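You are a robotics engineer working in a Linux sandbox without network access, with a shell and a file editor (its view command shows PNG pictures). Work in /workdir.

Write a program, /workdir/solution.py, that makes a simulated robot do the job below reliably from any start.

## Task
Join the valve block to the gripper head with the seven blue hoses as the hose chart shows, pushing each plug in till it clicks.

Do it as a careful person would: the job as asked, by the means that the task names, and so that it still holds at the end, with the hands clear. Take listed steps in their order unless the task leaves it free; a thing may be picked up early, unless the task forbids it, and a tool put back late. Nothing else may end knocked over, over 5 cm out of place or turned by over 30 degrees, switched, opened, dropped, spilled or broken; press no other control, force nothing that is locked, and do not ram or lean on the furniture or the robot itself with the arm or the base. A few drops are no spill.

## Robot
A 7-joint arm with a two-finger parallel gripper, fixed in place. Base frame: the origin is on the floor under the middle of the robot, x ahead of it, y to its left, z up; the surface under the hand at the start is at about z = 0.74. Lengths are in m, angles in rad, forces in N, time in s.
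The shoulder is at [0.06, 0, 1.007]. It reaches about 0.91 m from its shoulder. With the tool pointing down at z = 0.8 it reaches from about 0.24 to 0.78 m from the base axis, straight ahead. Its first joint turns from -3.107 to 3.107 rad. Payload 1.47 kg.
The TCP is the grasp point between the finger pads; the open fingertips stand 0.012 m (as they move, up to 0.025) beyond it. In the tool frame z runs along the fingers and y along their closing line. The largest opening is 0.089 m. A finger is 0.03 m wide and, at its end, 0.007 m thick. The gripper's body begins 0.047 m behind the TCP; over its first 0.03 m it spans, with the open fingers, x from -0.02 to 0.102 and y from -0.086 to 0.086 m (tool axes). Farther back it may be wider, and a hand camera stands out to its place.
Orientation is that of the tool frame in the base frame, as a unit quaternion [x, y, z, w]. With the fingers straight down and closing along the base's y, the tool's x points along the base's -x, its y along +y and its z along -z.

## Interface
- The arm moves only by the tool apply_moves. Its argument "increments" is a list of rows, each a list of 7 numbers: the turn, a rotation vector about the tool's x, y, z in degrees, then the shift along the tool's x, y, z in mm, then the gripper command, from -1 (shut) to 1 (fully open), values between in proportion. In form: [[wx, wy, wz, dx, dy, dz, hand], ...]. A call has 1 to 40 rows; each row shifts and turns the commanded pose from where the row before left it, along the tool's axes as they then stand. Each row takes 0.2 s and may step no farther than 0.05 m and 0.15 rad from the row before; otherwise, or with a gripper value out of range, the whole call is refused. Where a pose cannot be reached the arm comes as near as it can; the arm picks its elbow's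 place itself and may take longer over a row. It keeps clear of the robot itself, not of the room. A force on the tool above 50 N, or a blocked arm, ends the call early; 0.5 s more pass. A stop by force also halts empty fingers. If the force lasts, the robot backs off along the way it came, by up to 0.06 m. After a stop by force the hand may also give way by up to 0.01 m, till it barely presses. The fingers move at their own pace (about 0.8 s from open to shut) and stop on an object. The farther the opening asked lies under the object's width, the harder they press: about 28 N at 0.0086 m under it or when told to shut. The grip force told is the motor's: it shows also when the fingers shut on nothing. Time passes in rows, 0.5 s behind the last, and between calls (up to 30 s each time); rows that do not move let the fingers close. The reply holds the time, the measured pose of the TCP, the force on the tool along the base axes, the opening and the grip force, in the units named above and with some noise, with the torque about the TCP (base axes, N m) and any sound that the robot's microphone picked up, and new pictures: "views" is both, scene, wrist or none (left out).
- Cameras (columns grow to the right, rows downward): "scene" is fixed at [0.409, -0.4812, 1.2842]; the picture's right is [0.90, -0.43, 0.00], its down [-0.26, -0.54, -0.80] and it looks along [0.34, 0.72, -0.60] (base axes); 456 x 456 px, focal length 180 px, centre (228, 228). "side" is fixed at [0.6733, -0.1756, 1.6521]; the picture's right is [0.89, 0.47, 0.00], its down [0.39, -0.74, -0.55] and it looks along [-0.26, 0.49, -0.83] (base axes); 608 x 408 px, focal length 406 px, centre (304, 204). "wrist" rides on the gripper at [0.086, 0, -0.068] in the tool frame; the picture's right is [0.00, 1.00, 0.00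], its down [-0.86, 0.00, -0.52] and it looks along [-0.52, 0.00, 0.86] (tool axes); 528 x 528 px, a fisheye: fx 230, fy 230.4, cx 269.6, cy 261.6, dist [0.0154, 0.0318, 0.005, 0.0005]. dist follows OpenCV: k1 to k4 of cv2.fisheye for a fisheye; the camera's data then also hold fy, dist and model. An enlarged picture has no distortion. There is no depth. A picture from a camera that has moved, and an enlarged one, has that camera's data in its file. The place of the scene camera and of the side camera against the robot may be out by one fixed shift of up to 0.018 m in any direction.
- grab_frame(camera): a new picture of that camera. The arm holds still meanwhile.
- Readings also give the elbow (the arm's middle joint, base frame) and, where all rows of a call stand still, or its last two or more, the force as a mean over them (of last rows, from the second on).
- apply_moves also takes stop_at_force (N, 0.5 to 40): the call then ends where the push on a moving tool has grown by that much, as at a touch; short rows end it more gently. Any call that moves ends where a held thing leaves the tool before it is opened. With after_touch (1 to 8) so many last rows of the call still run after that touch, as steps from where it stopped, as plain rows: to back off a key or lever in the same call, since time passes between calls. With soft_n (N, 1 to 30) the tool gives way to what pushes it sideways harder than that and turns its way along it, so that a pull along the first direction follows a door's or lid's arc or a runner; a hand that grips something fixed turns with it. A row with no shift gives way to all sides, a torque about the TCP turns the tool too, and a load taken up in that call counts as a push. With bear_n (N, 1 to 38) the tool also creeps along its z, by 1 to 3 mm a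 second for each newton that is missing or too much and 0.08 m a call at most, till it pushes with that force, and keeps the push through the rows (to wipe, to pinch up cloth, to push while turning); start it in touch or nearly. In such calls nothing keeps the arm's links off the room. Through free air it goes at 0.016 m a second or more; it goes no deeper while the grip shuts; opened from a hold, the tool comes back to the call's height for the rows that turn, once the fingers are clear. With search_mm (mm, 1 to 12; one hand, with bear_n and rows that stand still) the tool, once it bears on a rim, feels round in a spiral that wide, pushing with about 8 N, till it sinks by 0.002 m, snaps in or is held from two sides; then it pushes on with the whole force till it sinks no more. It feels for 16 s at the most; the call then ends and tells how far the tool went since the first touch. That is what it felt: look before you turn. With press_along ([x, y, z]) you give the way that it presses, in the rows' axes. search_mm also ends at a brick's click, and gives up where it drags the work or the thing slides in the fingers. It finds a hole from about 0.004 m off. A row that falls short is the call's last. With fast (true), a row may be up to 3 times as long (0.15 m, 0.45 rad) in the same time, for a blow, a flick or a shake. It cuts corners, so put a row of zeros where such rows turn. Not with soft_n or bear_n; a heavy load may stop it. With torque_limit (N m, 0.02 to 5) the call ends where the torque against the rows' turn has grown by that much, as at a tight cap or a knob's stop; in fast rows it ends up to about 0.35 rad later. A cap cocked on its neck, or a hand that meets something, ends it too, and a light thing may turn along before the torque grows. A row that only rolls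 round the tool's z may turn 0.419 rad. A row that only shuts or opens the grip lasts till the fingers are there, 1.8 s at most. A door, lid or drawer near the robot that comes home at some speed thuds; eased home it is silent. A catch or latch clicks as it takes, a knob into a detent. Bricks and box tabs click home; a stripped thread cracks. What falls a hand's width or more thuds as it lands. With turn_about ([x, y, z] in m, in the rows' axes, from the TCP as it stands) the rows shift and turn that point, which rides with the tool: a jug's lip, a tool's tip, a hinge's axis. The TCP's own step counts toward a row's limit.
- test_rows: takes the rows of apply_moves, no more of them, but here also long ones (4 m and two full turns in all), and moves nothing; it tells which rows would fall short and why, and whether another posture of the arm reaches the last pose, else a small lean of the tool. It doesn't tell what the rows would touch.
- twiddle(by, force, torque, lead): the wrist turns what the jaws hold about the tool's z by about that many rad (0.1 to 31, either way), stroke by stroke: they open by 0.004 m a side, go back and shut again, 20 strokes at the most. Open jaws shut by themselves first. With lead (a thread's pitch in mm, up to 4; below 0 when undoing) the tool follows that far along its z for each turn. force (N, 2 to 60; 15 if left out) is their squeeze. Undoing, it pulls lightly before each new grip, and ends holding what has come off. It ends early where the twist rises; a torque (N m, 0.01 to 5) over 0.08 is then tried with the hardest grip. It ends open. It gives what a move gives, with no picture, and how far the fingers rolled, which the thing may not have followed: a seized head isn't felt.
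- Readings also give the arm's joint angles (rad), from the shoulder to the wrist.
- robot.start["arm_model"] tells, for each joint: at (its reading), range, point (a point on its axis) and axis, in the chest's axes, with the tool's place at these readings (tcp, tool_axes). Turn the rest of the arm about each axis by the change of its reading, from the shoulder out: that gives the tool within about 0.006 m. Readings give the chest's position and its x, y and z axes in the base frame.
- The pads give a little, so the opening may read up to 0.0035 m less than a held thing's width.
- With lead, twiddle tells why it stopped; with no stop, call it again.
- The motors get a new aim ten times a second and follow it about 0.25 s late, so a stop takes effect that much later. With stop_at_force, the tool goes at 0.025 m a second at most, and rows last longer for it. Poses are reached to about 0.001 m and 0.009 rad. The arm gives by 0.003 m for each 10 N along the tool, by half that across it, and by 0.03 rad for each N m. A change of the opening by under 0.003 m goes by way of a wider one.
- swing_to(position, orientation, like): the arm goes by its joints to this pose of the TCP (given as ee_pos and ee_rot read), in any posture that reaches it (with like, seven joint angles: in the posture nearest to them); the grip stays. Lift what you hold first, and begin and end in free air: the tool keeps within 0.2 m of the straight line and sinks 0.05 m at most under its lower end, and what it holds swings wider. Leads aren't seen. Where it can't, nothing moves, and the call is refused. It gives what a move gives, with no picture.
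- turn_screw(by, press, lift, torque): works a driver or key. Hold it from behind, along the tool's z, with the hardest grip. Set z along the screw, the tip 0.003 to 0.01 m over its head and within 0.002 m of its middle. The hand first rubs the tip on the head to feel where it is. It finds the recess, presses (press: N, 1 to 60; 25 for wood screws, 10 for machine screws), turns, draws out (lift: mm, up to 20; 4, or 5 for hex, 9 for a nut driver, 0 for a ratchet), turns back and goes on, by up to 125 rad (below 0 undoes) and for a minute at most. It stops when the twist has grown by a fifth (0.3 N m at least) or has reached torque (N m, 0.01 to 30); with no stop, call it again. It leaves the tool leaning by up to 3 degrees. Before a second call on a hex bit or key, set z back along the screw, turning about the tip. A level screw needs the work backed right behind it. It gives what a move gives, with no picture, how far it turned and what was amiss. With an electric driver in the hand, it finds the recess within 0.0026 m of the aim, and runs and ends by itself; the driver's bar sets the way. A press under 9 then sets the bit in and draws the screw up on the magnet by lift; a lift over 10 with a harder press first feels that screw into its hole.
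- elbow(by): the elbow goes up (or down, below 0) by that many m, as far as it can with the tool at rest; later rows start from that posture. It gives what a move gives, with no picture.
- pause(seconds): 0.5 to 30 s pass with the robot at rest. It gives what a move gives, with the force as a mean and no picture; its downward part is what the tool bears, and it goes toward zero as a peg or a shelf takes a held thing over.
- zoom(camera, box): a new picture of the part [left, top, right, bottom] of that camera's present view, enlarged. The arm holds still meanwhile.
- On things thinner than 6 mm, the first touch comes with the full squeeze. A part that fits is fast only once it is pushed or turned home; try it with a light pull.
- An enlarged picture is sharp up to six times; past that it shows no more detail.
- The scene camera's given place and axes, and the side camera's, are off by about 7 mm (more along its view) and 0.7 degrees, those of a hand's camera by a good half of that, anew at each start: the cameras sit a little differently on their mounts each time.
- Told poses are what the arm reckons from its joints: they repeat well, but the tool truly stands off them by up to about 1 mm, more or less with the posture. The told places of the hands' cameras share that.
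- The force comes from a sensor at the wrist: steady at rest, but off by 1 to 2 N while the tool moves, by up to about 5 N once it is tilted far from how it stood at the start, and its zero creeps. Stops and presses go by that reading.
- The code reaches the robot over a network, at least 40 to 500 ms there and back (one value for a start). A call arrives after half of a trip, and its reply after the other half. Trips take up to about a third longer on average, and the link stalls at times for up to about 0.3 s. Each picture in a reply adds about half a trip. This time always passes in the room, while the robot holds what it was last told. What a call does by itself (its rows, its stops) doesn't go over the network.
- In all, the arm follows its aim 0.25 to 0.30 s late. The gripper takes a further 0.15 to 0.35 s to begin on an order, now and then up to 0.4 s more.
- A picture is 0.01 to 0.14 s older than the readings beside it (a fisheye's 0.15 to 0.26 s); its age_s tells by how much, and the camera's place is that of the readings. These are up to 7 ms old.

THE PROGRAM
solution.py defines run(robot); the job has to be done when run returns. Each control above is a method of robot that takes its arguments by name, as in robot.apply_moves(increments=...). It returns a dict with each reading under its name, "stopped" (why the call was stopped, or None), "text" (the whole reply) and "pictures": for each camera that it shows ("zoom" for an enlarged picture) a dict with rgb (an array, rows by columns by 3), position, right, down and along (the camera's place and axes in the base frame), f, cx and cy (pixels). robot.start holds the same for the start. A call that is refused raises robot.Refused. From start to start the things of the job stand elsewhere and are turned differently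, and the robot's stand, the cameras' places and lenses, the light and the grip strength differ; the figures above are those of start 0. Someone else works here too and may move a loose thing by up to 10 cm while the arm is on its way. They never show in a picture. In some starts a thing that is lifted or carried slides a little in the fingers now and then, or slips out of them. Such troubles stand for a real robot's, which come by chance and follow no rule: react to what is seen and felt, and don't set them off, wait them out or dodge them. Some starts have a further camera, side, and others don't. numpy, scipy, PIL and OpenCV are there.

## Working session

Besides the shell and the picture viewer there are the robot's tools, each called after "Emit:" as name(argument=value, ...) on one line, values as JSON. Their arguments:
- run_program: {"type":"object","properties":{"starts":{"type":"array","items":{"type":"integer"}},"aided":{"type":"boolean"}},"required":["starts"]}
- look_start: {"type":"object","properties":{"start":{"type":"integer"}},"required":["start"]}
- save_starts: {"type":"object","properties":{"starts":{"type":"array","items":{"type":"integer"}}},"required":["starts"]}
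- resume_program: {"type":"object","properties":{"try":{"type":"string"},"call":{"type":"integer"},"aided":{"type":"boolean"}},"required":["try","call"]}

Start 0 reads:
t: 0.0
ee_pos: [0.2397, 0.425, 1.0969]
ee_rot: [0.001, 1.0, 0.001, 0.001]
contact_force: [0.0, 0.0, 0.0]
moment: [0.0, 0.0, 0.0]
width: 0.0889
gripper_force: 0.0
joint angles: [1.164, -0.056, 0.007, 1.731, 0.0, 1.464, -1.969]
elbow: [0.0741, 0.033, 1.302]
chest position: [-0.0002, -0.0001, 1.007]
chest axes: [[1.0, -0.0002, 0.0], [0.0002, 1.0, 0.0], [0.0, 0.0, 1.0]]
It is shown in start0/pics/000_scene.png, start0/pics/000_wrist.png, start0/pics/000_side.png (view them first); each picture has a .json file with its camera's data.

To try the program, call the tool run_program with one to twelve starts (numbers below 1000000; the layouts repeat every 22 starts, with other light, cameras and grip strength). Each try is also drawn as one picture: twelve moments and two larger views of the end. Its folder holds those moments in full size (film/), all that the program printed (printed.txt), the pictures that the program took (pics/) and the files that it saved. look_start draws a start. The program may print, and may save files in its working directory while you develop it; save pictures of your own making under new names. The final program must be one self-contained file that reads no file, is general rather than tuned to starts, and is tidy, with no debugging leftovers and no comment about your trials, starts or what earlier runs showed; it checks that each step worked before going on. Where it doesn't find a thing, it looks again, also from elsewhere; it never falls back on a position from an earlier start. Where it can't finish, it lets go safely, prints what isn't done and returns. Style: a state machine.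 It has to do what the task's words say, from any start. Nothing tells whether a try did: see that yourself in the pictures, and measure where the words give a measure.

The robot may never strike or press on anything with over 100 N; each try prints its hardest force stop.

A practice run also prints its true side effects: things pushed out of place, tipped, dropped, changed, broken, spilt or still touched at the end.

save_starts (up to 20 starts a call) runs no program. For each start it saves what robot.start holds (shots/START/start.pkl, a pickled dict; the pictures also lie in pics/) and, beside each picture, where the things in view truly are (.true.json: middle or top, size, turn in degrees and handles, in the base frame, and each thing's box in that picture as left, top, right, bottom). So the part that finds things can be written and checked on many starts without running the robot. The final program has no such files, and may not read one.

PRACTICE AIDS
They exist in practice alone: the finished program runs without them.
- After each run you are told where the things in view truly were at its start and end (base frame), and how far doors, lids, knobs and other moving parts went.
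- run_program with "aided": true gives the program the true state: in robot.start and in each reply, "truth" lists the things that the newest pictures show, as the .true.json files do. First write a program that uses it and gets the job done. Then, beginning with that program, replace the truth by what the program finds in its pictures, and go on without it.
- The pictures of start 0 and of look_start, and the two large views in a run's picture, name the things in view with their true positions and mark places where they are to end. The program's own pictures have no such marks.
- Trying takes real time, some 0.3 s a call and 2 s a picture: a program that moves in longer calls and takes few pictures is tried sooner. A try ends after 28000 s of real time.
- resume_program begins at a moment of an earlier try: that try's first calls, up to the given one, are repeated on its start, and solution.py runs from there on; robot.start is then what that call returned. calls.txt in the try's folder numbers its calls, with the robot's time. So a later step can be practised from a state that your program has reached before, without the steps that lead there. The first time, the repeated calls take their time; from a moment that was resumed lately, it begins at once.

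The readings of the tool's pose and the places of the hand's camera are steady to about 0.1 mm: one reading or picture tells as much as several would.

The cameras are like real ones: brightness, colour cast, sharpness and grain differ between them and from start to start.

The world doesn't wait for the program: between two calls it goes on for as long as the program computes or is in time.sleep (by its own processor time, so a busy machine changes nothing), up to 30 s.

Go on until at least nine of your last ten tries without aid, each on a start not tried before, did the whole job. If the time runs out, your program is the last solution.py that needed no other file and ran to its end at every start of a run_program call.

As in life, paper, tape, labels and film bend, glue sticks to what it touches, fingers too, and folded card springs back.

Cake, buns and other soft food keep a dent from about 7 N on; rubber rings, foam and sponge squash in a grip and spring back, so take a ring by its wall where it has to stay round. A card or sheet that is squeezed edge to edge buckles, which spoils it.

```bash
cd /workdir; ls -laR . | head -50; cat start0/pics/*.json; nproc; free -g; python3 -c "import cv2, scipy, numpy; print(cv2.__version__, scipy.__version__, numpy.__version__)"
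```

```text
.:
total 16
drwxr-xr-x  4 agent agent 4096 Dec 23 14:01 .
drwxr-xr-x 22 root  root  4096 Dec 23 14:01 ..
drwxr-xr-x  2 agent agent 4096 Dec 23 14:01 pics
drwxr-xr-x  3 agent agent 4096 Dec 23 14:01 start0

./pics:
total 8
drwxr-xr-x 2 agent agent 4096 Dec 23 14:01 .
drwxr-xr-x 4 agent agent 4096 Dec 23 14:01 ..

./start0:
total 12
drwxr-xr-x 3 agent agent 4096 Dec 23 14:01 .
drwxr-xr-x 4 agent agent 4096 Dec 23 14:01 ..
drwxr-xr-x 2 agent agent 4096 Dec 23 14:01 pics

./start0/pics:
total 1092
drwxr-xr-x 2 agent agent   4096 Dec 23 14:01 .
drwxr-xr-x 3 agent agent   4096 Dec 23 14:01 ..
-rw-r--r-- 1 agent agent    198 Jan  1  1970 000_scene.json
-rw-r--r-- 1 agent agent 311292 Jan  1  1970 000_scene.png
-rw-r--r-- 1 agent agent    196 Jan  1  1970 000_side.json
-rw-r--r-- 1 agent agent 352258 Jan  1  1970 000_side.png
-rw-r--r-- 1 agent agent    268 Jan  1  1970 000_wrist.json
-rw-r--r-- 1 agent agent 426804 Jan  1  1970 000_wrist.png
{"position": [0.409, -0.4812, 1.2842], "right": [0.9034, -0.4287, 0.0], "down": [-0.2582, -0.5441, -0.7983], "along": [0.3423, 0.7212, -0.6022], "f": 179.8, "cx": 228.0, "cy": 228.0, "age_s": 0.097}{"position": [0.6733, -0.1756, 1.6521], "right": [0.885, 0.4655, 0.0], "down": [0.3882, -0.7381, -0.5519], "along": [-0.2569, 0.4884, -0.8339], "f": 405.5, "cx": 304.0, "cy": 204.0, "age_s": 0.09}{"position": [0.1534, 0.4251, 1.1639], "right": [0.0024, 1.0, 0.0026], "down": [0.8551, -0.0034, 0.5184], "along": [0.5184, 0.001, -0.8551], "f": 230.0, "cx": 269.6, "cy": 261.6, "fy": 230.4, "dist": [0.0154, 0.0318, 0.005, 0.0005], "model": "fisheye", "age_s": 0.184}2
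               total        used        free      shared  buff/cache   available
Mem:               3           0           3           0           0           3
Swap:              0           0           0
4.12.0 1.16.1 2.3.5
```

View /workdir/start0/pics/000_scene.png

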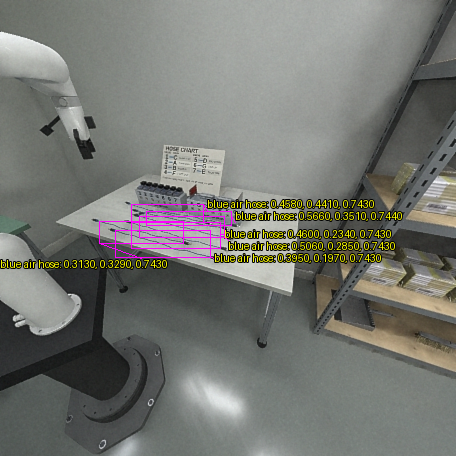

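View /workdir/start0/pics/000_wrist.png

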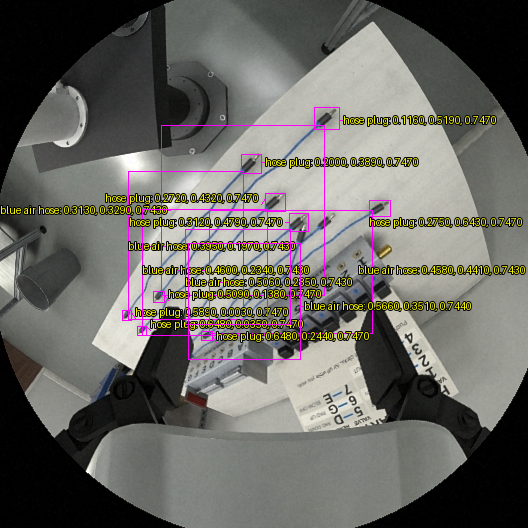

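View /workdir/start0/pics/000_side.png

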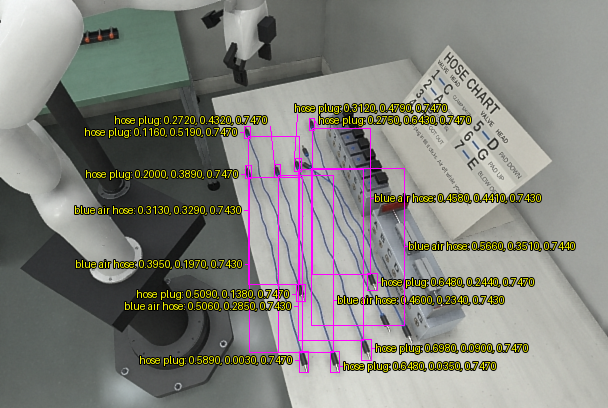

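Emit:
save_starts(starts=[0,1,2,3,4,5,6,7,8,9,10,11,12,13,14,15,16,17,18,19])

```text
shots/0: start.pkl, pics/000_scene.true.json, pics/000_wrist.true.json, pics/000_side.true.json
shots/1: start.pkl, pics/000_scene.true.json, pics/000_wrist.true.json, pics/000_side.true.json
shots/2: start.pkl, pics/000_scene.true.json, pics/000_wrist.true.json, pics/000_side.true.json
shots/3: start.pkl, pics/000_scene.true.json, pics/000_wrist.true.json, pics/000_side.true.json
shots/4: start.pkl, pics/000_scene.true.json, pics/000_wrist.true.json, pics/000_side.true.json
shots/5: start.pkl, pics/000_scene.true.json, pics/000_wrist.true.json, pics/000_side.true.json
shots/6: start.pkl, pics/000_scene.true.json, pics/000_wrist.true.json, pics/000_side.true.json
shots/7: start.pkl, pics/000_scene.true.json, pics/000_wrist.true.json, pics/000_side.true.json
shots/8: start.pkl, pics/000_scene.true.json, pics/000_wrist.true.json, pics/000_side.true.json
shots/9: start.pkl, pics/000_scene.true.json, pics/000_wrist.true.json, pics/000_side.true.json
shots/10: start.pkl, pics/000_scene.true.json, pics/000_wrist.true.json, pics/000_side.true.json
shots/11: start.pkl, pics/000_scene.true.json, pics/000_wrist.true.json, pics/000_side.true.json
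shots/12: start.pkl, pics/000_scene.true.json, pics/000_wrist.true.json, pics/000_side.true.json
shots/13: start.pkl, pics/000_scene.true.json, pics/000_wrist.true.json, pics/000_side.true.json
shots/14: start.pkl, pics/000_scene.true.json, pics/000_wrist.true.json, pics/000_side.true.json
shots/15: start.pkl, pics/000_scene.true.json, pics/000_wrist.true.json, pics/000_side.true.json
shots/16: start.pkl, pics/000_scene.true.json, pics/000_wrist.true.json, pics/000_side.true.json
shots/17: start.pkl, pics/000_scene.true.json, pics/000_wrist.true.json, pics/000_side.true.json
shots/18: start.pkl, pics/000_scene.true.json, pics/000_wrist.true.json, pics/000_side.true.json
shots/19: start.pkl, pics/000_scene.true.json, pics/000_wrist.true.json, pics/000_side.true.json
```

Emit:
save_starts(starts=[20,21,22,23,24,25,26,27,28,29,30,31,32,33,34,35,36,37,38,39])

```text
shots/20: start.pkl, pics/000_scene.true.json, pics/000_wrist.true.json, pics/000_side.true.json
shots/21: start.pkl, pics/000_scene.true.json, pics/000_wrist.true.json, pics/000_side.true.json
shots/22: start.pkl, pics/000_scene.true.json, pics/000_wrist.true.json, pics/000_side.true.json
shots/23: start.pkl, pics/000_scene.true.json, pics/000_wrist.true.json, pics/000_side.true.json
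shots/24: start.pkl, pics/000_scene.true.json, pics/000_wrist.true.json, pics/000_side.true.json
shots/25: start.pkl, pics/000_scene.true.json, pics/000_wrist.true.json, pics/000_side.true.json
shots/26: start.pkl, pics/000_scene.true.json, pics/000_wrist.true.json, pics/000_side.true.json
shots/27: start.pkl, pics/000_scene.true.json, pics/000_wrist.true.json, pics/000_side.true.json
shots/28: start.pkl, pics/000_scene.true.json, pics/000_wrist.true.json, pics/000_side.true.json
shots/29: start.pkl, pics/000_scene.true.json, pics/000_wrist.true.json, pics/000_side.true.json
shots/30: start.pkl, pics/000_scene.true.json, pics/000_wrist.true.json, pics/000_side.true.json
shots/31: start.pkl, pics/000_scene.true.json, pics/000_wrist.true.json, pics/000_side.true.json
shots/32: start.pkl, pics/000_scene.true.json, pics/000_wrist.true.json, pics/000_side.true.json
shots/33: start.pkl, pics/000_scene.true.json, pics/000_wrist.true.json, pics/000_side.true.json
shots/34: start.pkl, pics/000_scene.true.json, pics/000_wrist.true.json, pics/000_side.true.json
shots/35: start.pkl, pics/000_scene.true.json, pics/000_wrist.true.json, pics/000_side.true.json
shots/36: start.pkl, pics/000_scene.true.json, pics/000_wrist.true.json, pics/000_side.true.json
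shots/37: start.pkl, pics/000_scene.true.json, pics/000_wrist.true.json, pics/000_side.true.json
shots/38: start.pkl, pics/000_scene.true.json, pics/000_wrist.true.json, pics/000_side.true.json
shots/39: start.pkl, pics/000_scene.true.json, pics/000_wrist.true.json, pics/000_side.true.json
```

```bash
cd /workdir; mkdir -p dev tmp; cat > dev/mont.py <<'E'
import pickle, numpy as np, cv2, sys
def mont(ims, cols):
    h=max(i.shape[0] for i in ims); w=max(i.shape[1] for i in ims)
    rows=(len(ims)+cols-1)//cols
    o=np.zeros((rows*h,cols*w,3),np.uint8)
    for k,i in enumerate(ims):
        if i.ndim==2: i=np.dstack([i]*3)
        o[k//cols*h:k//cols*h+i.shape[0],k%cols*w:k%cols*w+i.shape[1]]=i
    return o
if __name__=='__main__':
    for cam in ('wrist','side','scene'):
        for g in range(2):
            ims=[]
            for s in range(g*12,g*12+12):
                d=pickle.load(open(f'shots/{s}/start.pkl','rb'))
                im=d['pictures'][cam]['rgb'][:,:,::-1].copy()
                cv2.putText(im,str(s),(5,25),0,0.8,(0,255,255),2)
                ims.append(im)
                if cam=='wrist': print(s,d['ee_pos'],d['ee_rot'],d['joint angles'],d['chest position'],d['pictures']['scene']['position'],d['pictures']['scene']['f'],d['pictures']['side']['position'],d['pictures']['side']['f'])
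            cv2.imwrite(f'tmp/m_{cam}{g}.png',mont(ims,4 if cam!='side' else 3))
E
python3 dev/mont.py
```

```text
0 [0.2397, 0.425, 1.0969] [0.001, 1.0, 0.001, 0.001] [1.164, -0.056, 0.007, 1.731, 0.0, 1.464, -1.969] [-0.0002, -0.0001, 1.007] [ 0.409  -0.4812  1.2842] 179.8 [ 0.6733 -0.1756  1.6521] 405.5
1 [0.1381, -0.5007, 1.0842] [0.0, 1.0, 0.0, 0.0] [-1.398, 0.099, -0.019, 1.587, 0.002, 1.456, 1.724] [0.0, -0.0002, 1.0072] [ 0.3991 -0.4918  1.2751] 152.8 [-0.3578 -0.6437  1.2835] 465.6
2 [0.3075, -0.4328, 1.0464] [-0.001, 1.0, 0.0, 0.0] [-1.031, 0.066, -0.021, 1.735, 0.002, 1.342, 2.087] [0.0001, -0.0001, 1.0069] [0.4032 0.6268 1.2883] 234.9 [0.5776 0.4438 1.3853] 469.6
3 [0.442, 0.0574, 1.0543] [-0.001, 1.0, -0.004, 0.001] [1.48, -0.71, -0.962, 2.072, -0.571, 1.536, -2.468] [-0.0001, 0.0001, 1.0071] [ 0.2238 -0.4851  1.4387] 227.4 [-0.1141 -0.7125  1.1634] 475.4
4 [0.1402, -0.4536, 1.0736] [-0.001, 1.0, -0.001, 0.0] [-1.388, -0.065, -0.009, 1.808, 0.0, 1.398, 1.744] [-0.0, -0.0002, 1.0069] [0.3966 0.4824 1.4408] 184.2 [0.553  0.1893 1.5516] 525.6
5 [0.4182, 0.2876, 1.1164] [0.0, 1.0, 0.0, 0.0] [0.67, -0.051, 0.005, 1.669, 0.0, 1.524, -2.466] [0.0, 0.0001, 1.007] [ 0.0678 -0.4856  1.2873] 170.2 [ 0.1088 -0.4578  1.602 ] 402.3
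6 [0.4115, 0.2113, 1.0755] [0.001, 1.0, 0.0, 0.0] [0.948, -0.25, -0.353, 1.972, -0.087, 1.405, -2.522] [-0.0001, 0.0001, 1.007] [ 0.2232 -0.6289  1.2849] 193.7 [ 0.6153 -0.5799  1.9087] 545.1
7 [0.3654, -0.2848, 1.1371] [0.0, 1.0, 0.001, 0.0] [-0.524, -0.182, -0.197, 1.744, -0.035, 1.578, 2.423] [0.0001, -0.0, 1.0069] [0.2201 0.63   1.4432] 212.9 [0.0484 0.3131 1.64  ] 406.9
8 [0.2349, 0.3355, 1.1255] [0.0, 1.0, 0.0, 0.0] [1.087, -0.318, 0.003, 1.908, 0.0, 1.552, -2.053] [-0.0003, -0.0001, 1.007] [ 0.4057 -0.6304  1.4436] 172.2 [ 0.2297 -0.5038  1.1247] 521.2
9 [0.0876, 0.3861, 1.0915] [0.0, 1.0, 0.0, 0.0] [1.496, -0.307, 0.003, 1.997, 0.0, 1.452, -1.642] [0.0001, 0.0, 1.007] [0.3949 0.493  1.4353] 187.0 [ 0.4664 -0.3091  1.5496] 392.9
10 [0.1691, 0.445, 1.1069] [0.001, 1.0, 0.0, 0.0] [1.309, -0.061, 0.021, 1.709, 0.002, 1.494, -1.812] [0.0001, -0.0, 1.0072] [0.2248 0.6409 1.4358] 210.6 [ 0.2546 -0.582   1.2043] 474.4
11 [0.3771, -0.2683, 1.1309] [0.0, 1.0, 0.0, 0.0] [-0.625, -0.192, -0.068, 1.775, -0.012, 1.559, 2.45] [-0.0001, 0.0001, 1.0071] [0.0671 0.6356 1.4464] 213.3 [0.1406 0.4862 1.5269] 482.7
12 [0.4124, 0.2257, 1.0366] [0.0, 1.0, 0.0, 0.0] [0.86, -0.211, -0.262, 2.058, -0.058, 1.29, -2.524] [-0.0002, -0.0001, 1.007] [ 0.2222 -0.4769  1.4478] 199.1 [-0.369   0.465   1.5378] 475.2
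13 [0.4209, 0.2064, 1.0451] [0.0, 1.0, 0.001, 0.001] [1.168, -0.264, -0.574, 2.044, -0.145, 1.321, -2.496] [-0.0, -0.0, 1.0069] [0.0566 0.4882 1.4374] 175.4 [-0.1375  0.5612  1.6292] 470.3
14 [0.4363, -0.1549, 1.0769] [0.001, 1.0, 0.001, 0.0] [-0.74, -0.257, 0.3, 1.981, 0.077, 1.408, 2.684] [0.0001, 0.0001, 1.007] [0.2287 0.4813 1.2838] 218.8 [-0.0828  0.6361  1.7754] 560.5
15 [0.0947, 0.4748, 1.1256] [0.0, 1.0, 0.0, 0.0] [1.482, 0.014, 0.016, 1.571, 0.0, 1.557, -1.642] [0.0001, -0.0001, 1.0069] [0.394  0.6419 1.4358] 185.7 [ 0.5731 -0.3355  1.4662] 381.2
16 [0.1119, 0.4897, 1.0686] [0.0, 1.0, 0.0, 0.0] [1.461, 0.047, 0.005, 1.695, 0.0, 1.401, -1.676] [-0.0001, 0.0, 1.0069] [ 0.4009 -0.4791  1.4443] 208.5 [ 0.7879 -0.4178  1.4353] 401.4
17 [0.3554, 0.2965, 1.1173] [0.0, 1.0, 0.0, 0.0] [0.792, -0.19, -0.003, 1.813, -0.002, 1.518, -2.354] [-0.0001, 0.0001, 1.0069] [ 0.2238 -0.4811  1.4423] 232.8 [-0.2557  0.4892  1.4396] 471.7
18 [0.3962, -0.2589, 1.0939] [0.0, 1.0, 0.0, 0.0] [-0.663, -0.18, 0.007, 1.871, 0.002, 1.452, 2.485] [0.0, 0.0001, 1.0069] [0.2295 0.6326 1.4429] 203.2 [-0.1897 -0.6518  1.0867] 524.0
19 [0.4421, 0.2093, 1.0948] [-0.001, 1.0, 0.001, 0.001] [0.71, -0.147, -0.19, 1.831, -0.028, 1.452, -2.618] [-0.0002, 0.0001, 1.007] [ 0.2285 -0.4788  1.4473] 173.0 [ 0.8695 -0.4227  1.1815] 483.0
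20 [0.466, 0.0268, 1.0663] [0.0, 1.0, 0.0, 0.0] [1.478, -0.668, -1.033, 1.976, -0.562, 1.553, -2.574] [0.0, -0.0001, 1.0069] [ 0.0612 -0.6365  1.4405] 188.9 [-0.1922 -0.5323  1.5394] 378.5
21 [0.4613, 0.0714, 1.0706] [-0.001, 1.0, 0.0, 0.001] [1.539, -0.616, -1.018, 1.967, -0.515, 1.536, -2.506] [0.0001, -0.0001, 1.0069] [ 0.0563 -0.6302  1.444 ] 207.3 [-0.2735 -0.355   1.1571] 488.4
22 [0.3912, 0.3635, 1.1041] [0.0, 1.0, 0.0, 0.0] [0.812, 0.056, 0.023, 1.581, -0.002, 1.504, -2.309] [-0.0002, -0.0, 1.0071] [0.0657 0.6413 1.2809] 171.5 [ 0.9212 -0.3493  1.2763] 437.3
23 [0.3472, -0.3057, 1.1107] [-0.001, 1.0, 0.001, 0.0] [-0.377, -0.206, -0.384, 1.829, -0.075, 1.504, 2.391] [-0.0001, 0.0001, 1.007] [0.4043 0.4766 1.2891] 187.7 [-0.4518 -0.559   1.1077] 531.1
```

View /workdir/tmp/m_side0.png

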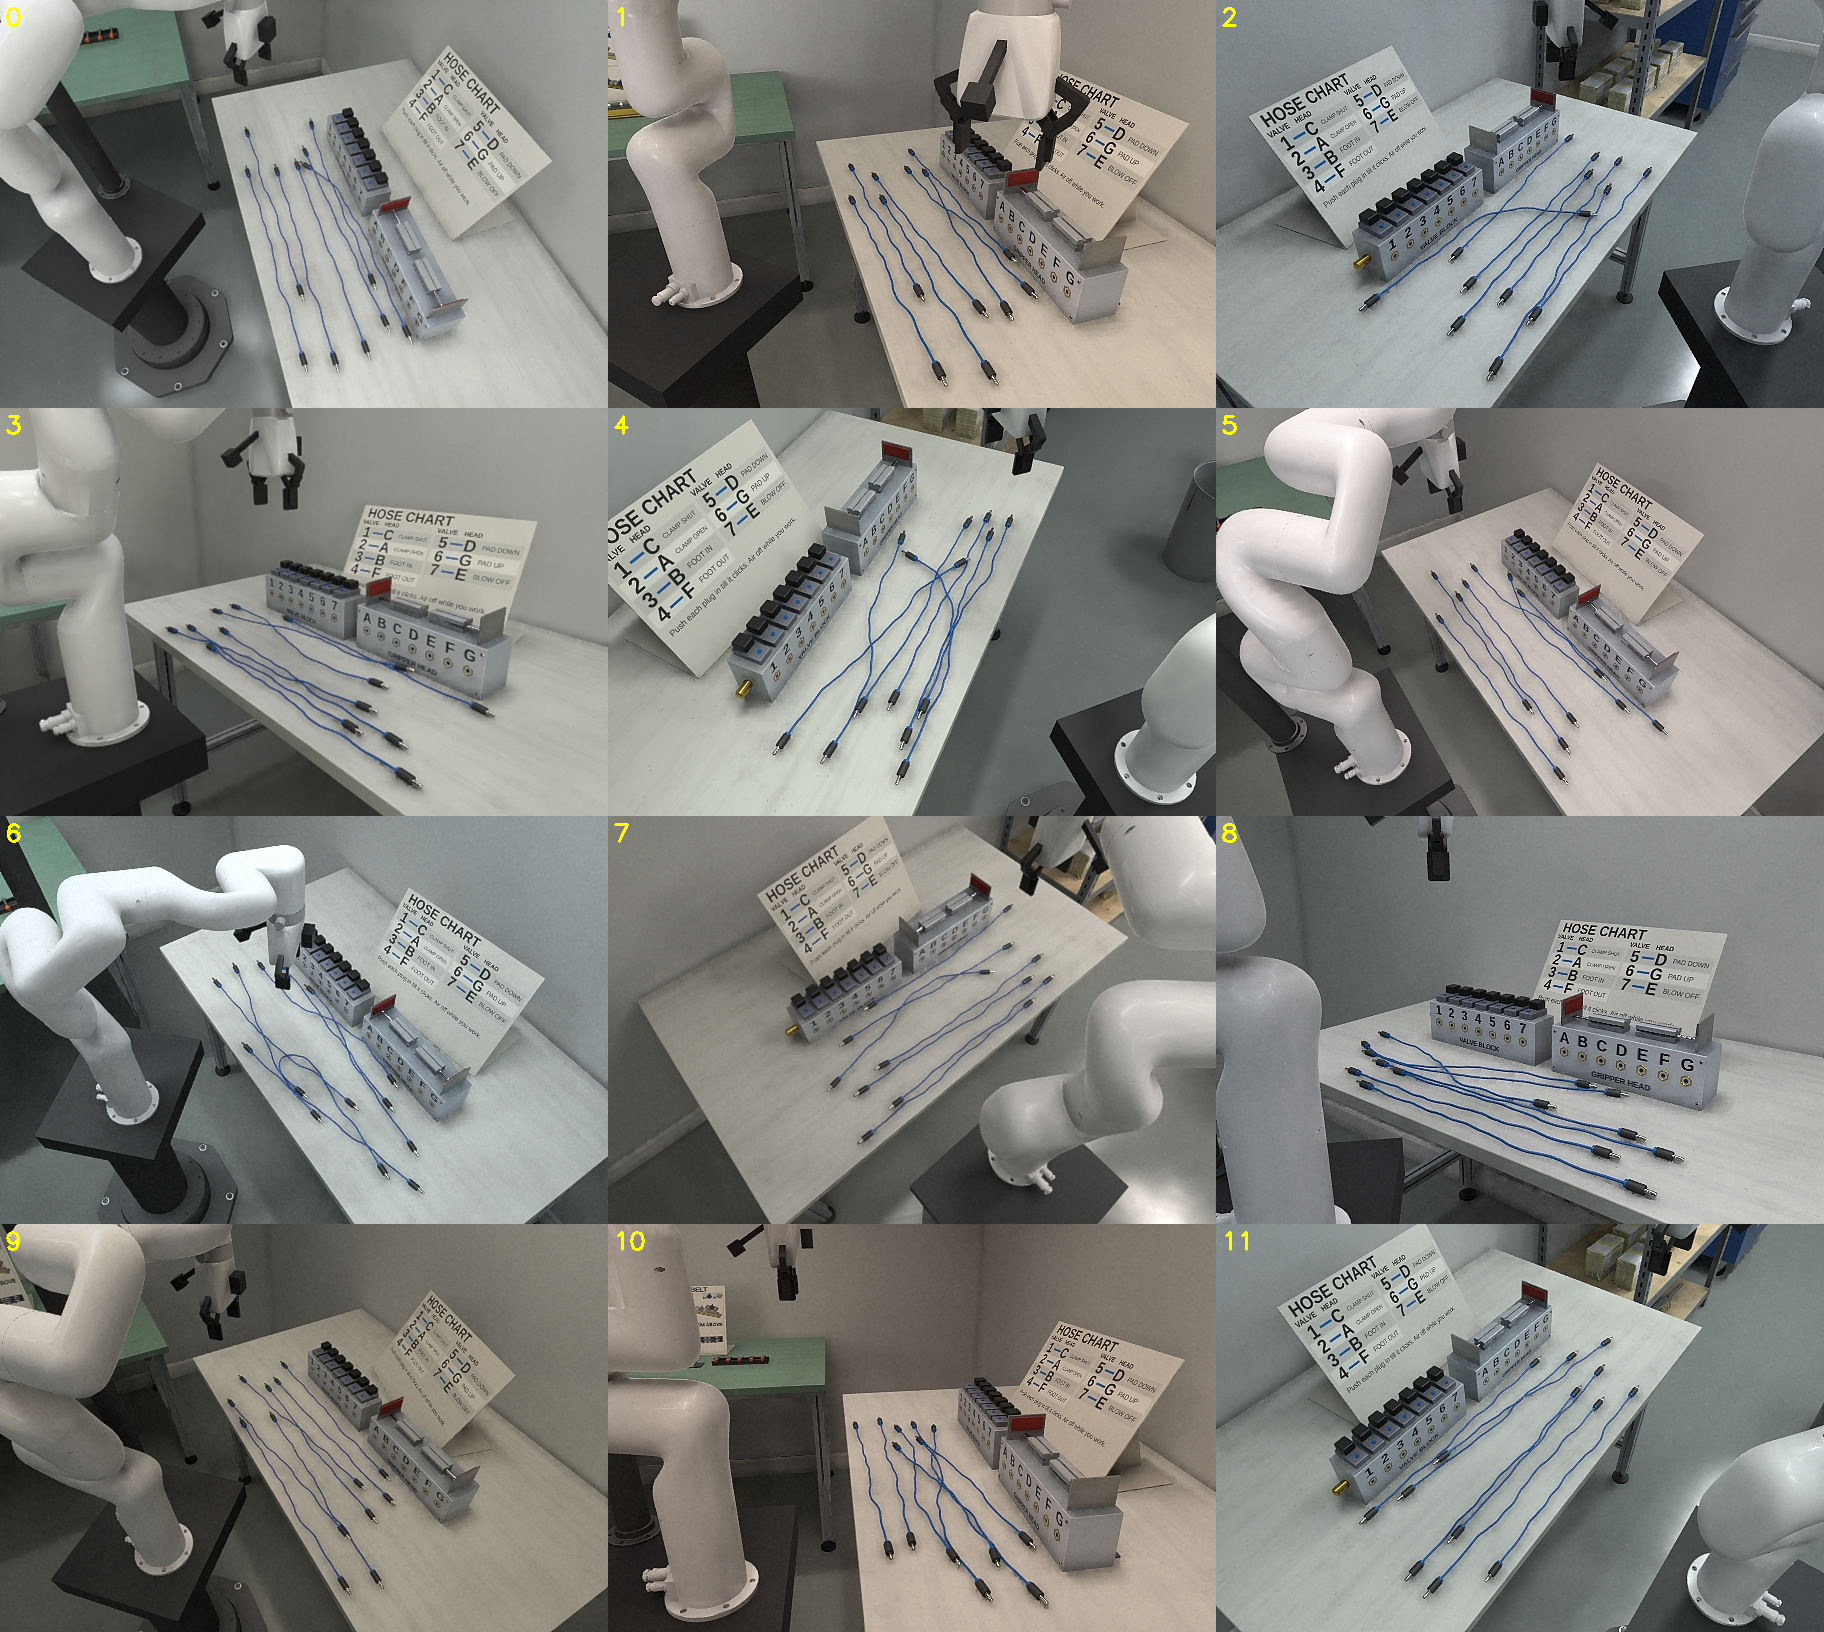

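View /workdir/tmp/m_side1.png

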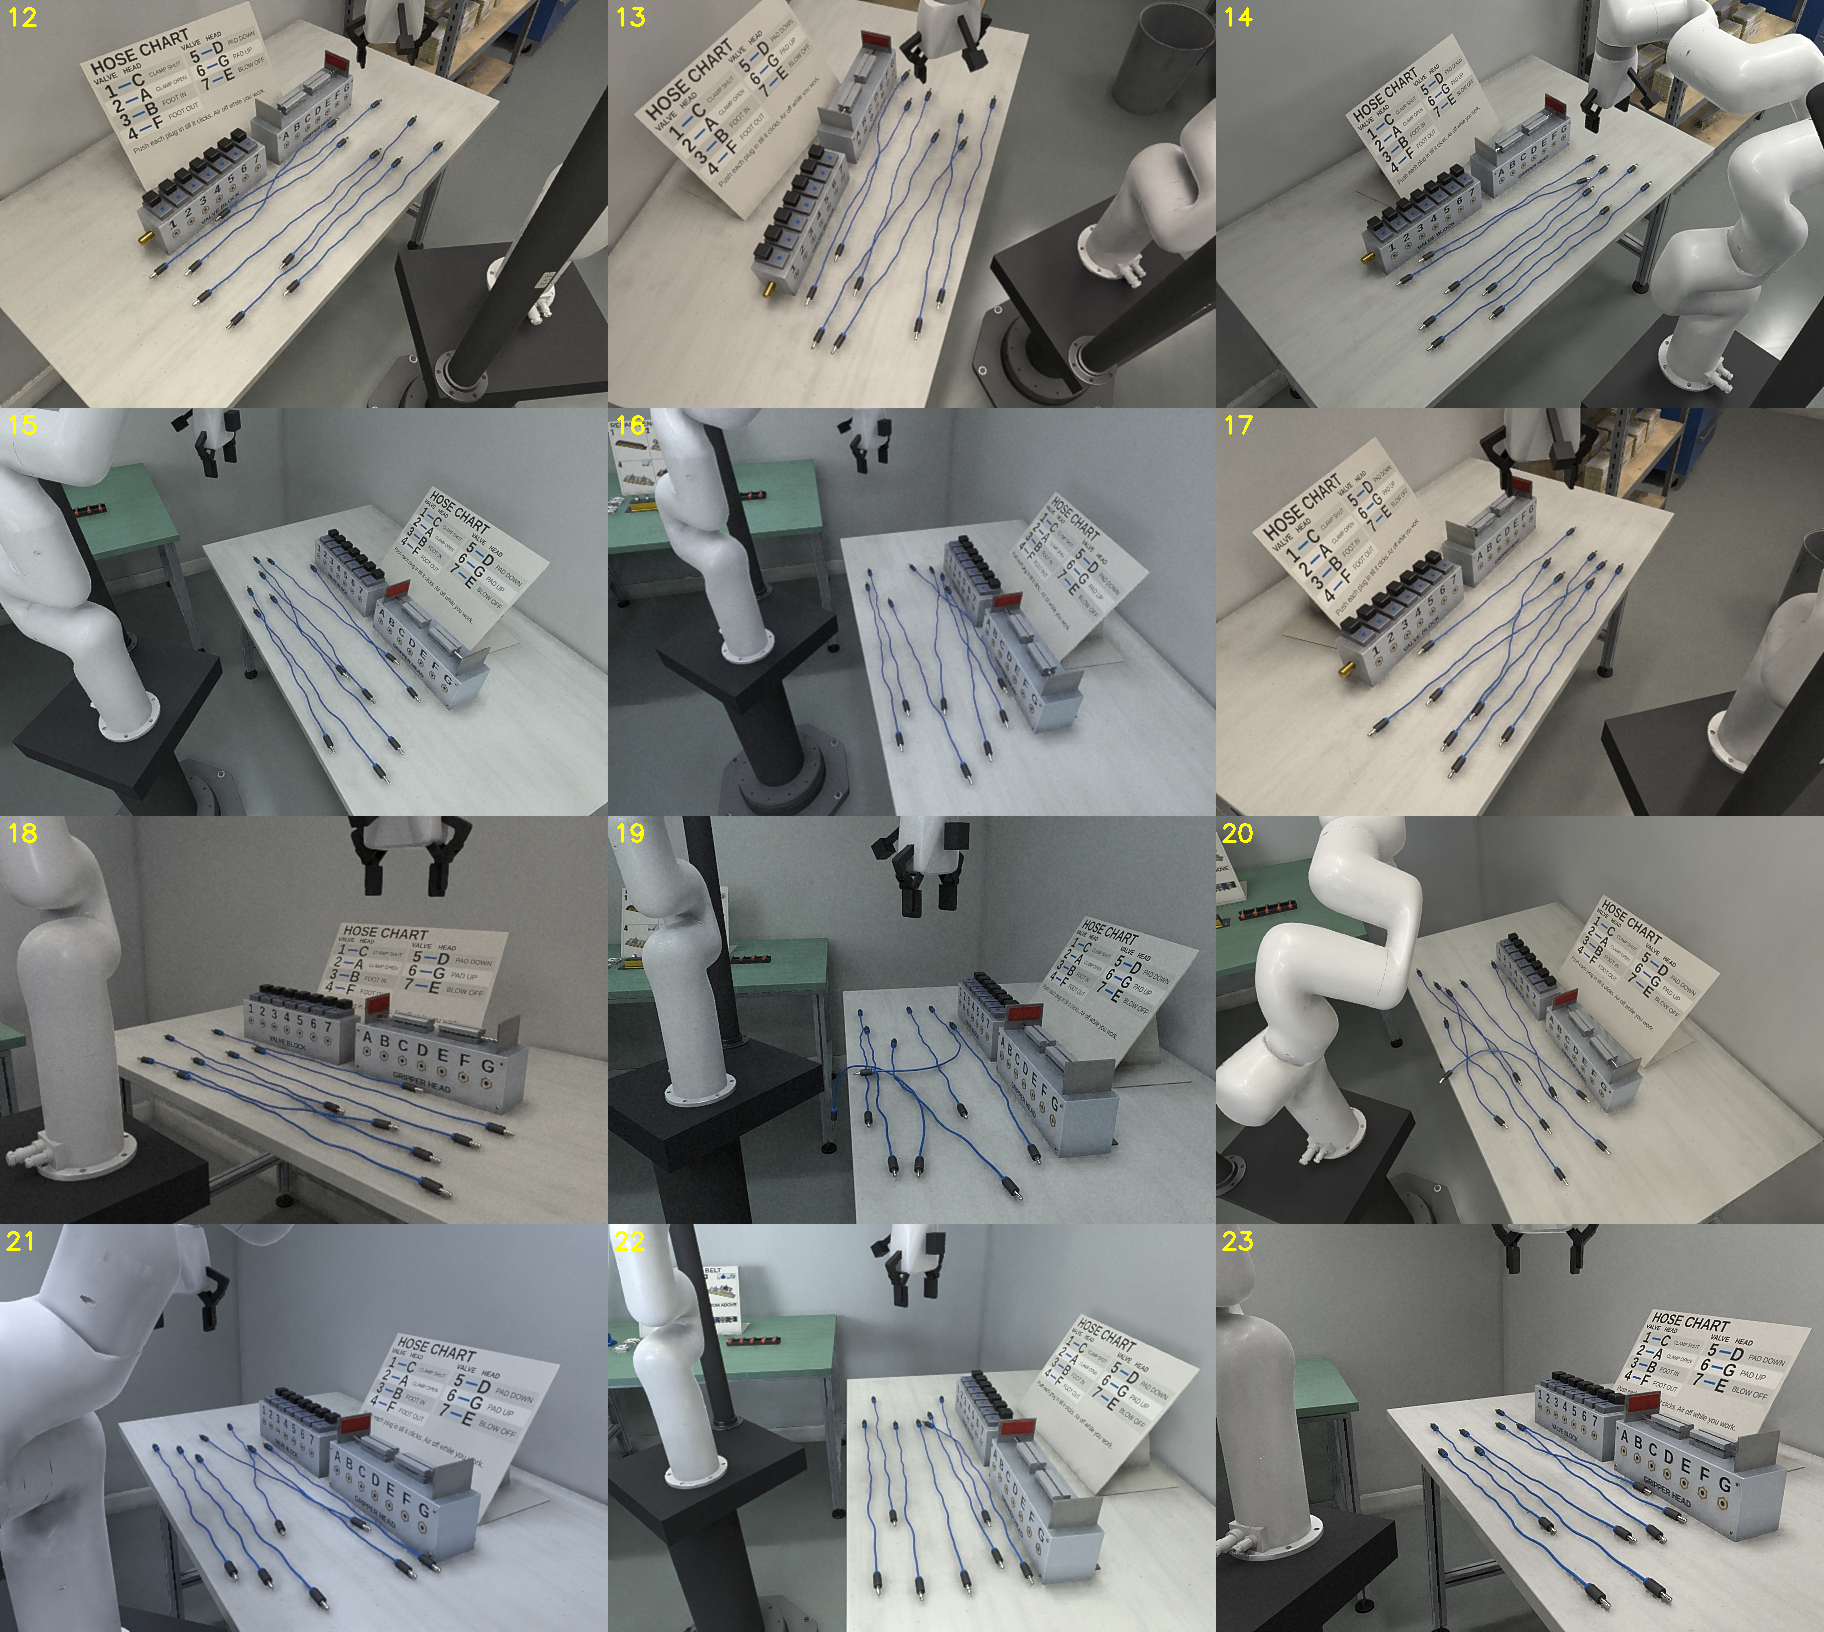

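```bash
cd /workdir; python3 -c "
import json,glob,collections
for s in range(0,40):
    names=collections.Counter()
    for c in ('wrist','side','scene'):
        t=json.load(open(f'shots/{s}/pics/000_{c}.true.json'))
        names[c]=len(t['things'])
        for x in t['things']:
            if x['name'] not in('blue air hose','hose plug'): print(s,c,x)
    print(s,dict(names), t.keys())
" | head -60 | cut -c1-300
```

```text
0 {'wrist': 16, 'side': 16, 'scene': 16} dict_keys(['time_s', 'things'])
1 {'wrist': 16, 'side': 16, 'scene': 16} dict_keys(['time_s', 'things'])
2 {'wrist': 16, 'side': 16, 'scene': 16} dict_keys(['time_s', 'things'])
3 {'wrist': 16, 'side': 16, 'scene': 16} dict_keys(['time_s', 'things'])
4 {'wrist': 16, 'side': 16, 'scene': 16} dict_keys(['time_s', 'things'])
5 {'wrist': 16, 'side': 16, 'scene': 16} dict_keys(['time_s', 'things'])
6 {'wrist': 16, 'side': 16, 'scene': 16} dict_keys(['time_s', 'things'])
7 {'wrist': 16, 'side': 16, 'scene': 16} dict_keys(['time_s', 'things'])
8 {'wrist': 16, 'side': 16, 'scene': 16} dict_keys(['time_s', 'things'])
9 {'wrist': 16, 'side': 16, 'scene': 16} dict_keys(['time_s', 'things'])
10 {'wrist': 16, 'side': 16, 'scene': 16} dict_keys(['time_s', 'things'])
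11 {'wrist': 16, 'side': 16, 'scene': 16} dict_keys(['time_s', 'things'])
12 {'wrist': 16, 'side': 16, 'scene': 16} dict_keys(['time_s', 'things'])
13 {'wrist': 16, 'side': 16, 'scene': 16} dict_keys(['time_s', 'things'])
14 {'wrist': 16, 'side': 16, 'scene': 16} dict_keys(['time_s', 'things'])
15 {'wrist': 16, 'side': 16, 'scene': 16} dict_keys(['time_s', 'things'])
16 {'wrist': 16, 'side': 16, 'scene': 16} dict_keys(['time_s', 'things'])
17 {'wrist': 16, 'side': 16, 'scene': 16} dict_keys(['time_s', 'things'])
18 {'wrist': 16, 'side': 16, 'scene': 16} dict_keys(['time_s', 'things'])
19 {'wrist': 16, 'side': 16, 'scene': 16} dict_keys(['time_s', 'things'])
20 {'wrist': 16, 'side': 16, 'scene': 16} dict_keys(['time_s', 'things'])
21 {'wrist': 16, 'side': 16, 'scene': 16} dict_keys(['time_s', 'things'])
22 {'wrist': 16, 'side': 16, 'scene': 16} dict_keys(['time_s', 'things'])
23 {'wrist': 16, 'side': 16, 'scene': 16} dict_keys(['time_s', 'things'])
24 {'wrist': 16, 'side': 16, 'scene': 16} dict_keys(['time_s', 'things'])
25 {'wrist': 16, 'side': 16, 'scene': 16} dict_keys(['time_s', 'things'])
26 {'wrist': 16, 'side': 16, 'scene': 16} dict_keys(['time_s', 'things'])
27 {'wrist': 16, 'side': 16, 'scene': 16} dict_keys(['time_s', 'things'])
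28 {'wrist': 16, 'side': 16, 'scene': 16} dict_keys(['time_s', 'things'])
29 {'wrist': 16, 'side': 16, 'scene': 16} dict_keys(['time_s', 'things'])
30 {'wrist': 16, 'side': 16, 'scene': 16} dict_keys(['time_s', 'things'])
31 {'wrist': 16, 'side': 16, 'scene': 16} dict_keys(['time_s', 'things'])
32 {'wrist': 16, 'side': 16, 'scene': 16} dict_keys(['time_s', 'things'])
33 {'wrist': 16, 'side': 16, 'scene': 16} dict_keys(['time_s', 'things'])
34 {'wrist': 16, 'side': 16, 'scene': 16} dict_keys(['time_s', 'things'])
35 {'wrist': 16, 'side': 16, 'scene': 16} dict_keys(['time_s', 'things'])
36 {'wrist': 16, 'side': 16, 'scene': 16} dict_keys(['time_s', 'things'])
37 {'wrist': 16, 'side': 16, 'scene': 16} dict_keys(['time_s', 'things'])
38 {'wrist': 16, 'side': 16, 'scene': 16} dict_keys(['time_s', 'things'])
39 {'wrist': 16, 'side': 16, 'scene': 16} dict_keys(['time_s', 'things'])
```

```bash
cd /workdir; cat > dev/base0.py <<'E'
import numpy as np, cv2, pickle, time
from scipy.spatial.transform import Rotation as Rot
def tool_R(yaw, tilt):
    # yaw: heading that the tool's -x faces; tilt: fingers lean forward along that heading
    h=np.array([np.cos(yaw),np.sin(yaw),0.]); up=np.array([0,0,1.])
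    z=-up*np.cos(tilt)+h*np.sin(tilt); x=-h*np.cos(tilt)-up*np.sin(tilt)
    return np.column_stack([x,np.cross(z,x),z])
class Arm:
    def __init__(s,robot):
        s.r=robot; s.take(robot.start); s.g=1.0; s.n=0
    def take(s,o):
        s.o=o; s.p=np.array(o['ee_pos']); s.R=Rot.from_quat(o['ee_rot']).as_matrix(); return o
    def rows(s,poses,step=0.04,ang=0.12):
        p,R=s.p,s.R; rows=[]
        for P,Q in poses:
            P=np.array(P,float)
            rv=Rot.from_matrix(R.T@Q).as_rotvec()
            n=max(1,int(np.ceil(max(np.linalg.norm(P-p)/step,np.linalg.norm(rv)/ang))))
            d=(P-p)/n; dR=Rot.from_rotvec(rv/n).as_matrix()
            for i in range(n):
                rows.append([*np.degrees(rv/n),*(R.T@d*1000),s.g]); R=R@dR
            p=P
        return [[float(v) for v in r] for r in rows]
    def go(s,*poses,step=0.04,ang=0.12,**kw):
        rows=s.rows(poses,step,ang)
        for i in range(0,len(rows),40):
            t=time.time()
            o=s.take(s.r.apply_moves(increments=rows[i:i+40],**kw))
            print('go',len(rows),'t',o['t'],'real %.1f'%(time.time()-t),'err',np.round((s.p-poses[-1][0])*1000,1),np.round(np.degrees(Rot.from_matrix(s.R.T@poses[-1][1]).as_rotvec()),2),o['stopped'],o['contact_force'],o['width'],o['joint angles'])
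            if o['stopped']: print(o['text']); break
        return o
    def grip(s,w):
        s.g=float(np.clip(w/0.089*2-1,-1,1))
        o=s.take(s.r.apply_moves(increments=[[0,0,0,0,0,0,s.g]])); print('grip',w,o['t'],o['width'],o['gripper_force']); return o
    def pic(s,name,box=None,cam='wrist'):
        t=time.time()
        o=s.r.grab_frame(camera=cam) if box is None else s.r.zoom(camera=cam,box=box)
        pickle.dump((o,s.o),open(name+'.pkl','wb')); print('pic',name,'real %.1f'%(time.time()-t),o['text'][:400], list(o.keys()))
        return o
E
cat dev/base0.py > solution.py; cat >> solution.py <<'E'
def run(robot):
    a=Arm(robot)
    yaw=np.radians(45); h=np.array([np.cos(yaw),np.sin(yaw),0]); l=np.array([-h[1],h[0],0]); z=np.array([0,0,1.])
    c=np.array([0.06,0,0])
    a.go((c+0.45*h+1.1*z,tool_R(yaw,np.radians(-10))))
    print(a.o['text'])
    a.pic('a')
    a.pic('az',[132,60,396,324])
    a.go((c+0.50*h+0.15*l+0.88*z,tool_R(yaw,np.radians(30))))
    a.pic('b')
    a.pic('bz',[132,132,396,396])
    a.pic('bz2',[220,220,308,308])
    a.go((c+0.50*h-0.15*l+0.88*z,tool_R(yaw,np.radians(30))))
    a.pic('c')
    a.pic('cz',[132,132,396,396])
    a.grip(0.03)
    a.pic('d')
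    a.grip(0.014)
    a.pic('e')
    a.pic('ez',[0,0,528,528])
    a.pic('ez2',[100,200,400,300])
    a.pic('s',[250,130,400,330],'side')
    a.pic('s2',[130,120,250,240],'scene')
    print(robot.test_rows(increments=[[0,0,0,-500,0,0,1]]))
E
```

```text
(no output)
```

Emit:
run_program(starts=[0], aided=true)

```text
start 0: the program ran to its end; ended at 15 s after 19 calls; force stops 0; side effects: none; picture: runs/003_start0/film.png
truly, at the start (base frame, m): blue air hose middle [0.395, 0.197, 0.743]; hose plug middle [0.2, 0.389, 0.747], turned 45.0 degrees; hose plug middle [0.589, 0.003, 0.747], turned -135.0 degrees; blue air hose middle [0.313, 0.329, 0.743]; hose plug middle [0.116, 0.519, 0.747], turned 46.0 degrees; hose plug middle [0.509, 0.138, 0.747], turned -134.0 degrees; blue air hose middle [0.46, 0.234, 0.743]; hose plug middle [0.272, 0.432, 0.747], turned 43.0 degrees; hose plug middle [0.648, 0.035, 0.747], turned -136.0 degrees; blue air hose middle [0.458, 0.441, 0.743]; hose plug middle [0.275, 0.643, 0.747], turned 37.0 degrees; hose plug middle [0.648, 0.244, 0.747], turned -136.0 degrees; blue air hose middle [0.506, 0.285, 0.743]; hose plug middle [0.312, 0.479, 0.747], turned 45.0 degrees; hose plug middle [0.698, 0.09, 0.747], turned -135.0 degrees; blue air hose middle [0.566, 0.351, 0.744]
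truly, at the end (base frame, m): blue air hose middle [0.395, 0.197, 0.743]; hose plug middle [0.2, 0.389, 0.747], turned 45.0 degrees; hose plug middle [0.589, 0.003, 0.747], turned -135.0 degrees; blue air hose middle [0.313, 0.329, 0.743]; hose plug middle [0.116, 0.519, 0.747], turned 46.0 degrees; hose plug middle [0.509, 0.138, 0.747], turned -134.0 degrees; blue air hose middle [0.46, 0.234, 0.743]; hose plug middle [0.272, 0.432, 0.747], turned 43.0 degrees; hose plug middle [0.648, 0.035, 0.747], turned -136.0 degrees; blue air hose middle [0.458, 0.441, 0.743]; hose plug middle [0.275, 0.643, 0.747], turned 37.0 degrees; hose plug middle [0.648, 0.244, 0.747], turned -136.0 degrees; blue air hose middle [0.506, 0.285, 0.743]; hose plug middle [0.312, 0.479, 0.747], turned 45.0 degrees; hose plug middle [0.698, 0.09, 0.747], turned -135.0 degrees; blue air hose middle [0.566, 0.351, 0.744]
', 'centre': [0.395, 0.197, 0.743], 'corners': [[0.215, 0.374, 0.747], [0.215, 0.374, 0.747], [0.574, 0.018, 0.747], [0.574, 0.018, 0.747]], 'top_z': 0.747}, {'name': 'hose plug', 'centre': [0.2, 0.389, 0.747], 'size': [0.014, 0.014, 0.043], 'yaw': 45.0, 'tilt': 90, 'foot_top_z': [0.739, 0.755]}, {'name': 'hose plug', 'centre': [0.589, 0.003, 0.747], 'size': [0.014, 0.014, 0.043], 'yaw': -135.0, 'tilt': 90, 'foot_top_z': [0.739, 0.755]}, {'name': 'blue air hose', 'centre': [0.313, 0.329, 0.743], 'corners': [[0.13, 0.505, 0.747], [0.13, 0.505, 0.747], [0.494, 0.153, 0.747], [0.494, 0.153, 0.747]], 'top_z': 0.747}, {'name': 'hose plug', 'centre': [0.116, 0.519, 0.747], 'size': [0.014, 0.014, 0.043], 'yaw': 46.0, 'tilt': 90, 'foot_top_z': [0.739, 0.755]}, {'name': 'hose plug', 'centre': [0.509, 0.138, 0.747], 'size': [0.014, 0.014, 0.043], 'yaw': -134.0, 'tilt': 90, 'foot_top_z':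 [0.739, 0.755]}, {'name': 'blue air hose', 'centre': [0.46, 0.234, 0.743], 'corners': [[0.286, 0.417, 0.747], [0.634, 0.05, 0.747], [0.634, 0.05, 0.747], [0.286, 0.417, 0.747]], 'top_z': 0.747}, {'name': 'hose plug', 'centre': [0.272, 0.432, 0.747], 'size': [0.014, 0.014, 0.043], 'yaw': 43.0, 'tilt': 90, 'foot_top_z': [0.739, 0.755]}, {'name': 'hose plug', 'centre': [0.648, 0.035, 0.747], 'size': [0.014, 0.014, 0.043], 'yaw': -136.0, 'tilt': 90, 'foot_top_z': [0.739, 0.755]}, {'name': 'blue air hose', 'centre': [0.458, 0.441, 0.743], 'corners': [[0.287, 0.627, 0.747], [0.287, 0.627, 0.747], [0.634, 0.259, 0.747], [0.634, 0.259, 0.747]], 'top_z': 0.747}, {'name': 'hose plug', 'centre': [0.275, 0.643, 0.747], 'size': [0.014, 0.014, 0.043], 'yaw': 37.0, 'tilt': 90, 'foot_top_z': [0.739, 0.755]}, {'name': 'hose plug', 'centre': [0.648, 0.244, 0.747], 'size': [0.014, 0.014, 0.043], 'yaw': -136.0, 'tilt': 90, 'foot_top_z': [0.739, 0.755]}, {'name': 'blue air hose', 'centre': [0.506, 0.285, 0.743], 'corners': [[0.327, 0.464, 0.747], [0.327, 0.464, 0.747], [0.683, 0.105, 0.747], [0.683, 0.105, 0.747]], 'top_z': 0.747}, {'name': 'hose plug', 'centre': [0.312, 0.479, 0.747], 'size': [0.014, 0.014, 0.043], 'yaw': 45.0, 'tilt': 90, 'foot_top_z': [0.739, 0.755]}, {'name': 'hose plug', 'centre': [0.698, 0.09, 0.747], 'size': [0.014, 0.014, 0.043], 'yaw': -135.0, 'tilt': 90, 'foot_top_z': [0.739, 0.755]}, {'name': 'blue air hose', 'centre': [0.566, 0.351, 0.744], 'corners': [[0.357, 0.483, 0.747], [0.357, 0.483, 0.747], [0.751, 0.18, 0.747], [0.751, 0.18, 0.747]], 'top_z': 0.747}], 'pictures': {}}
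```

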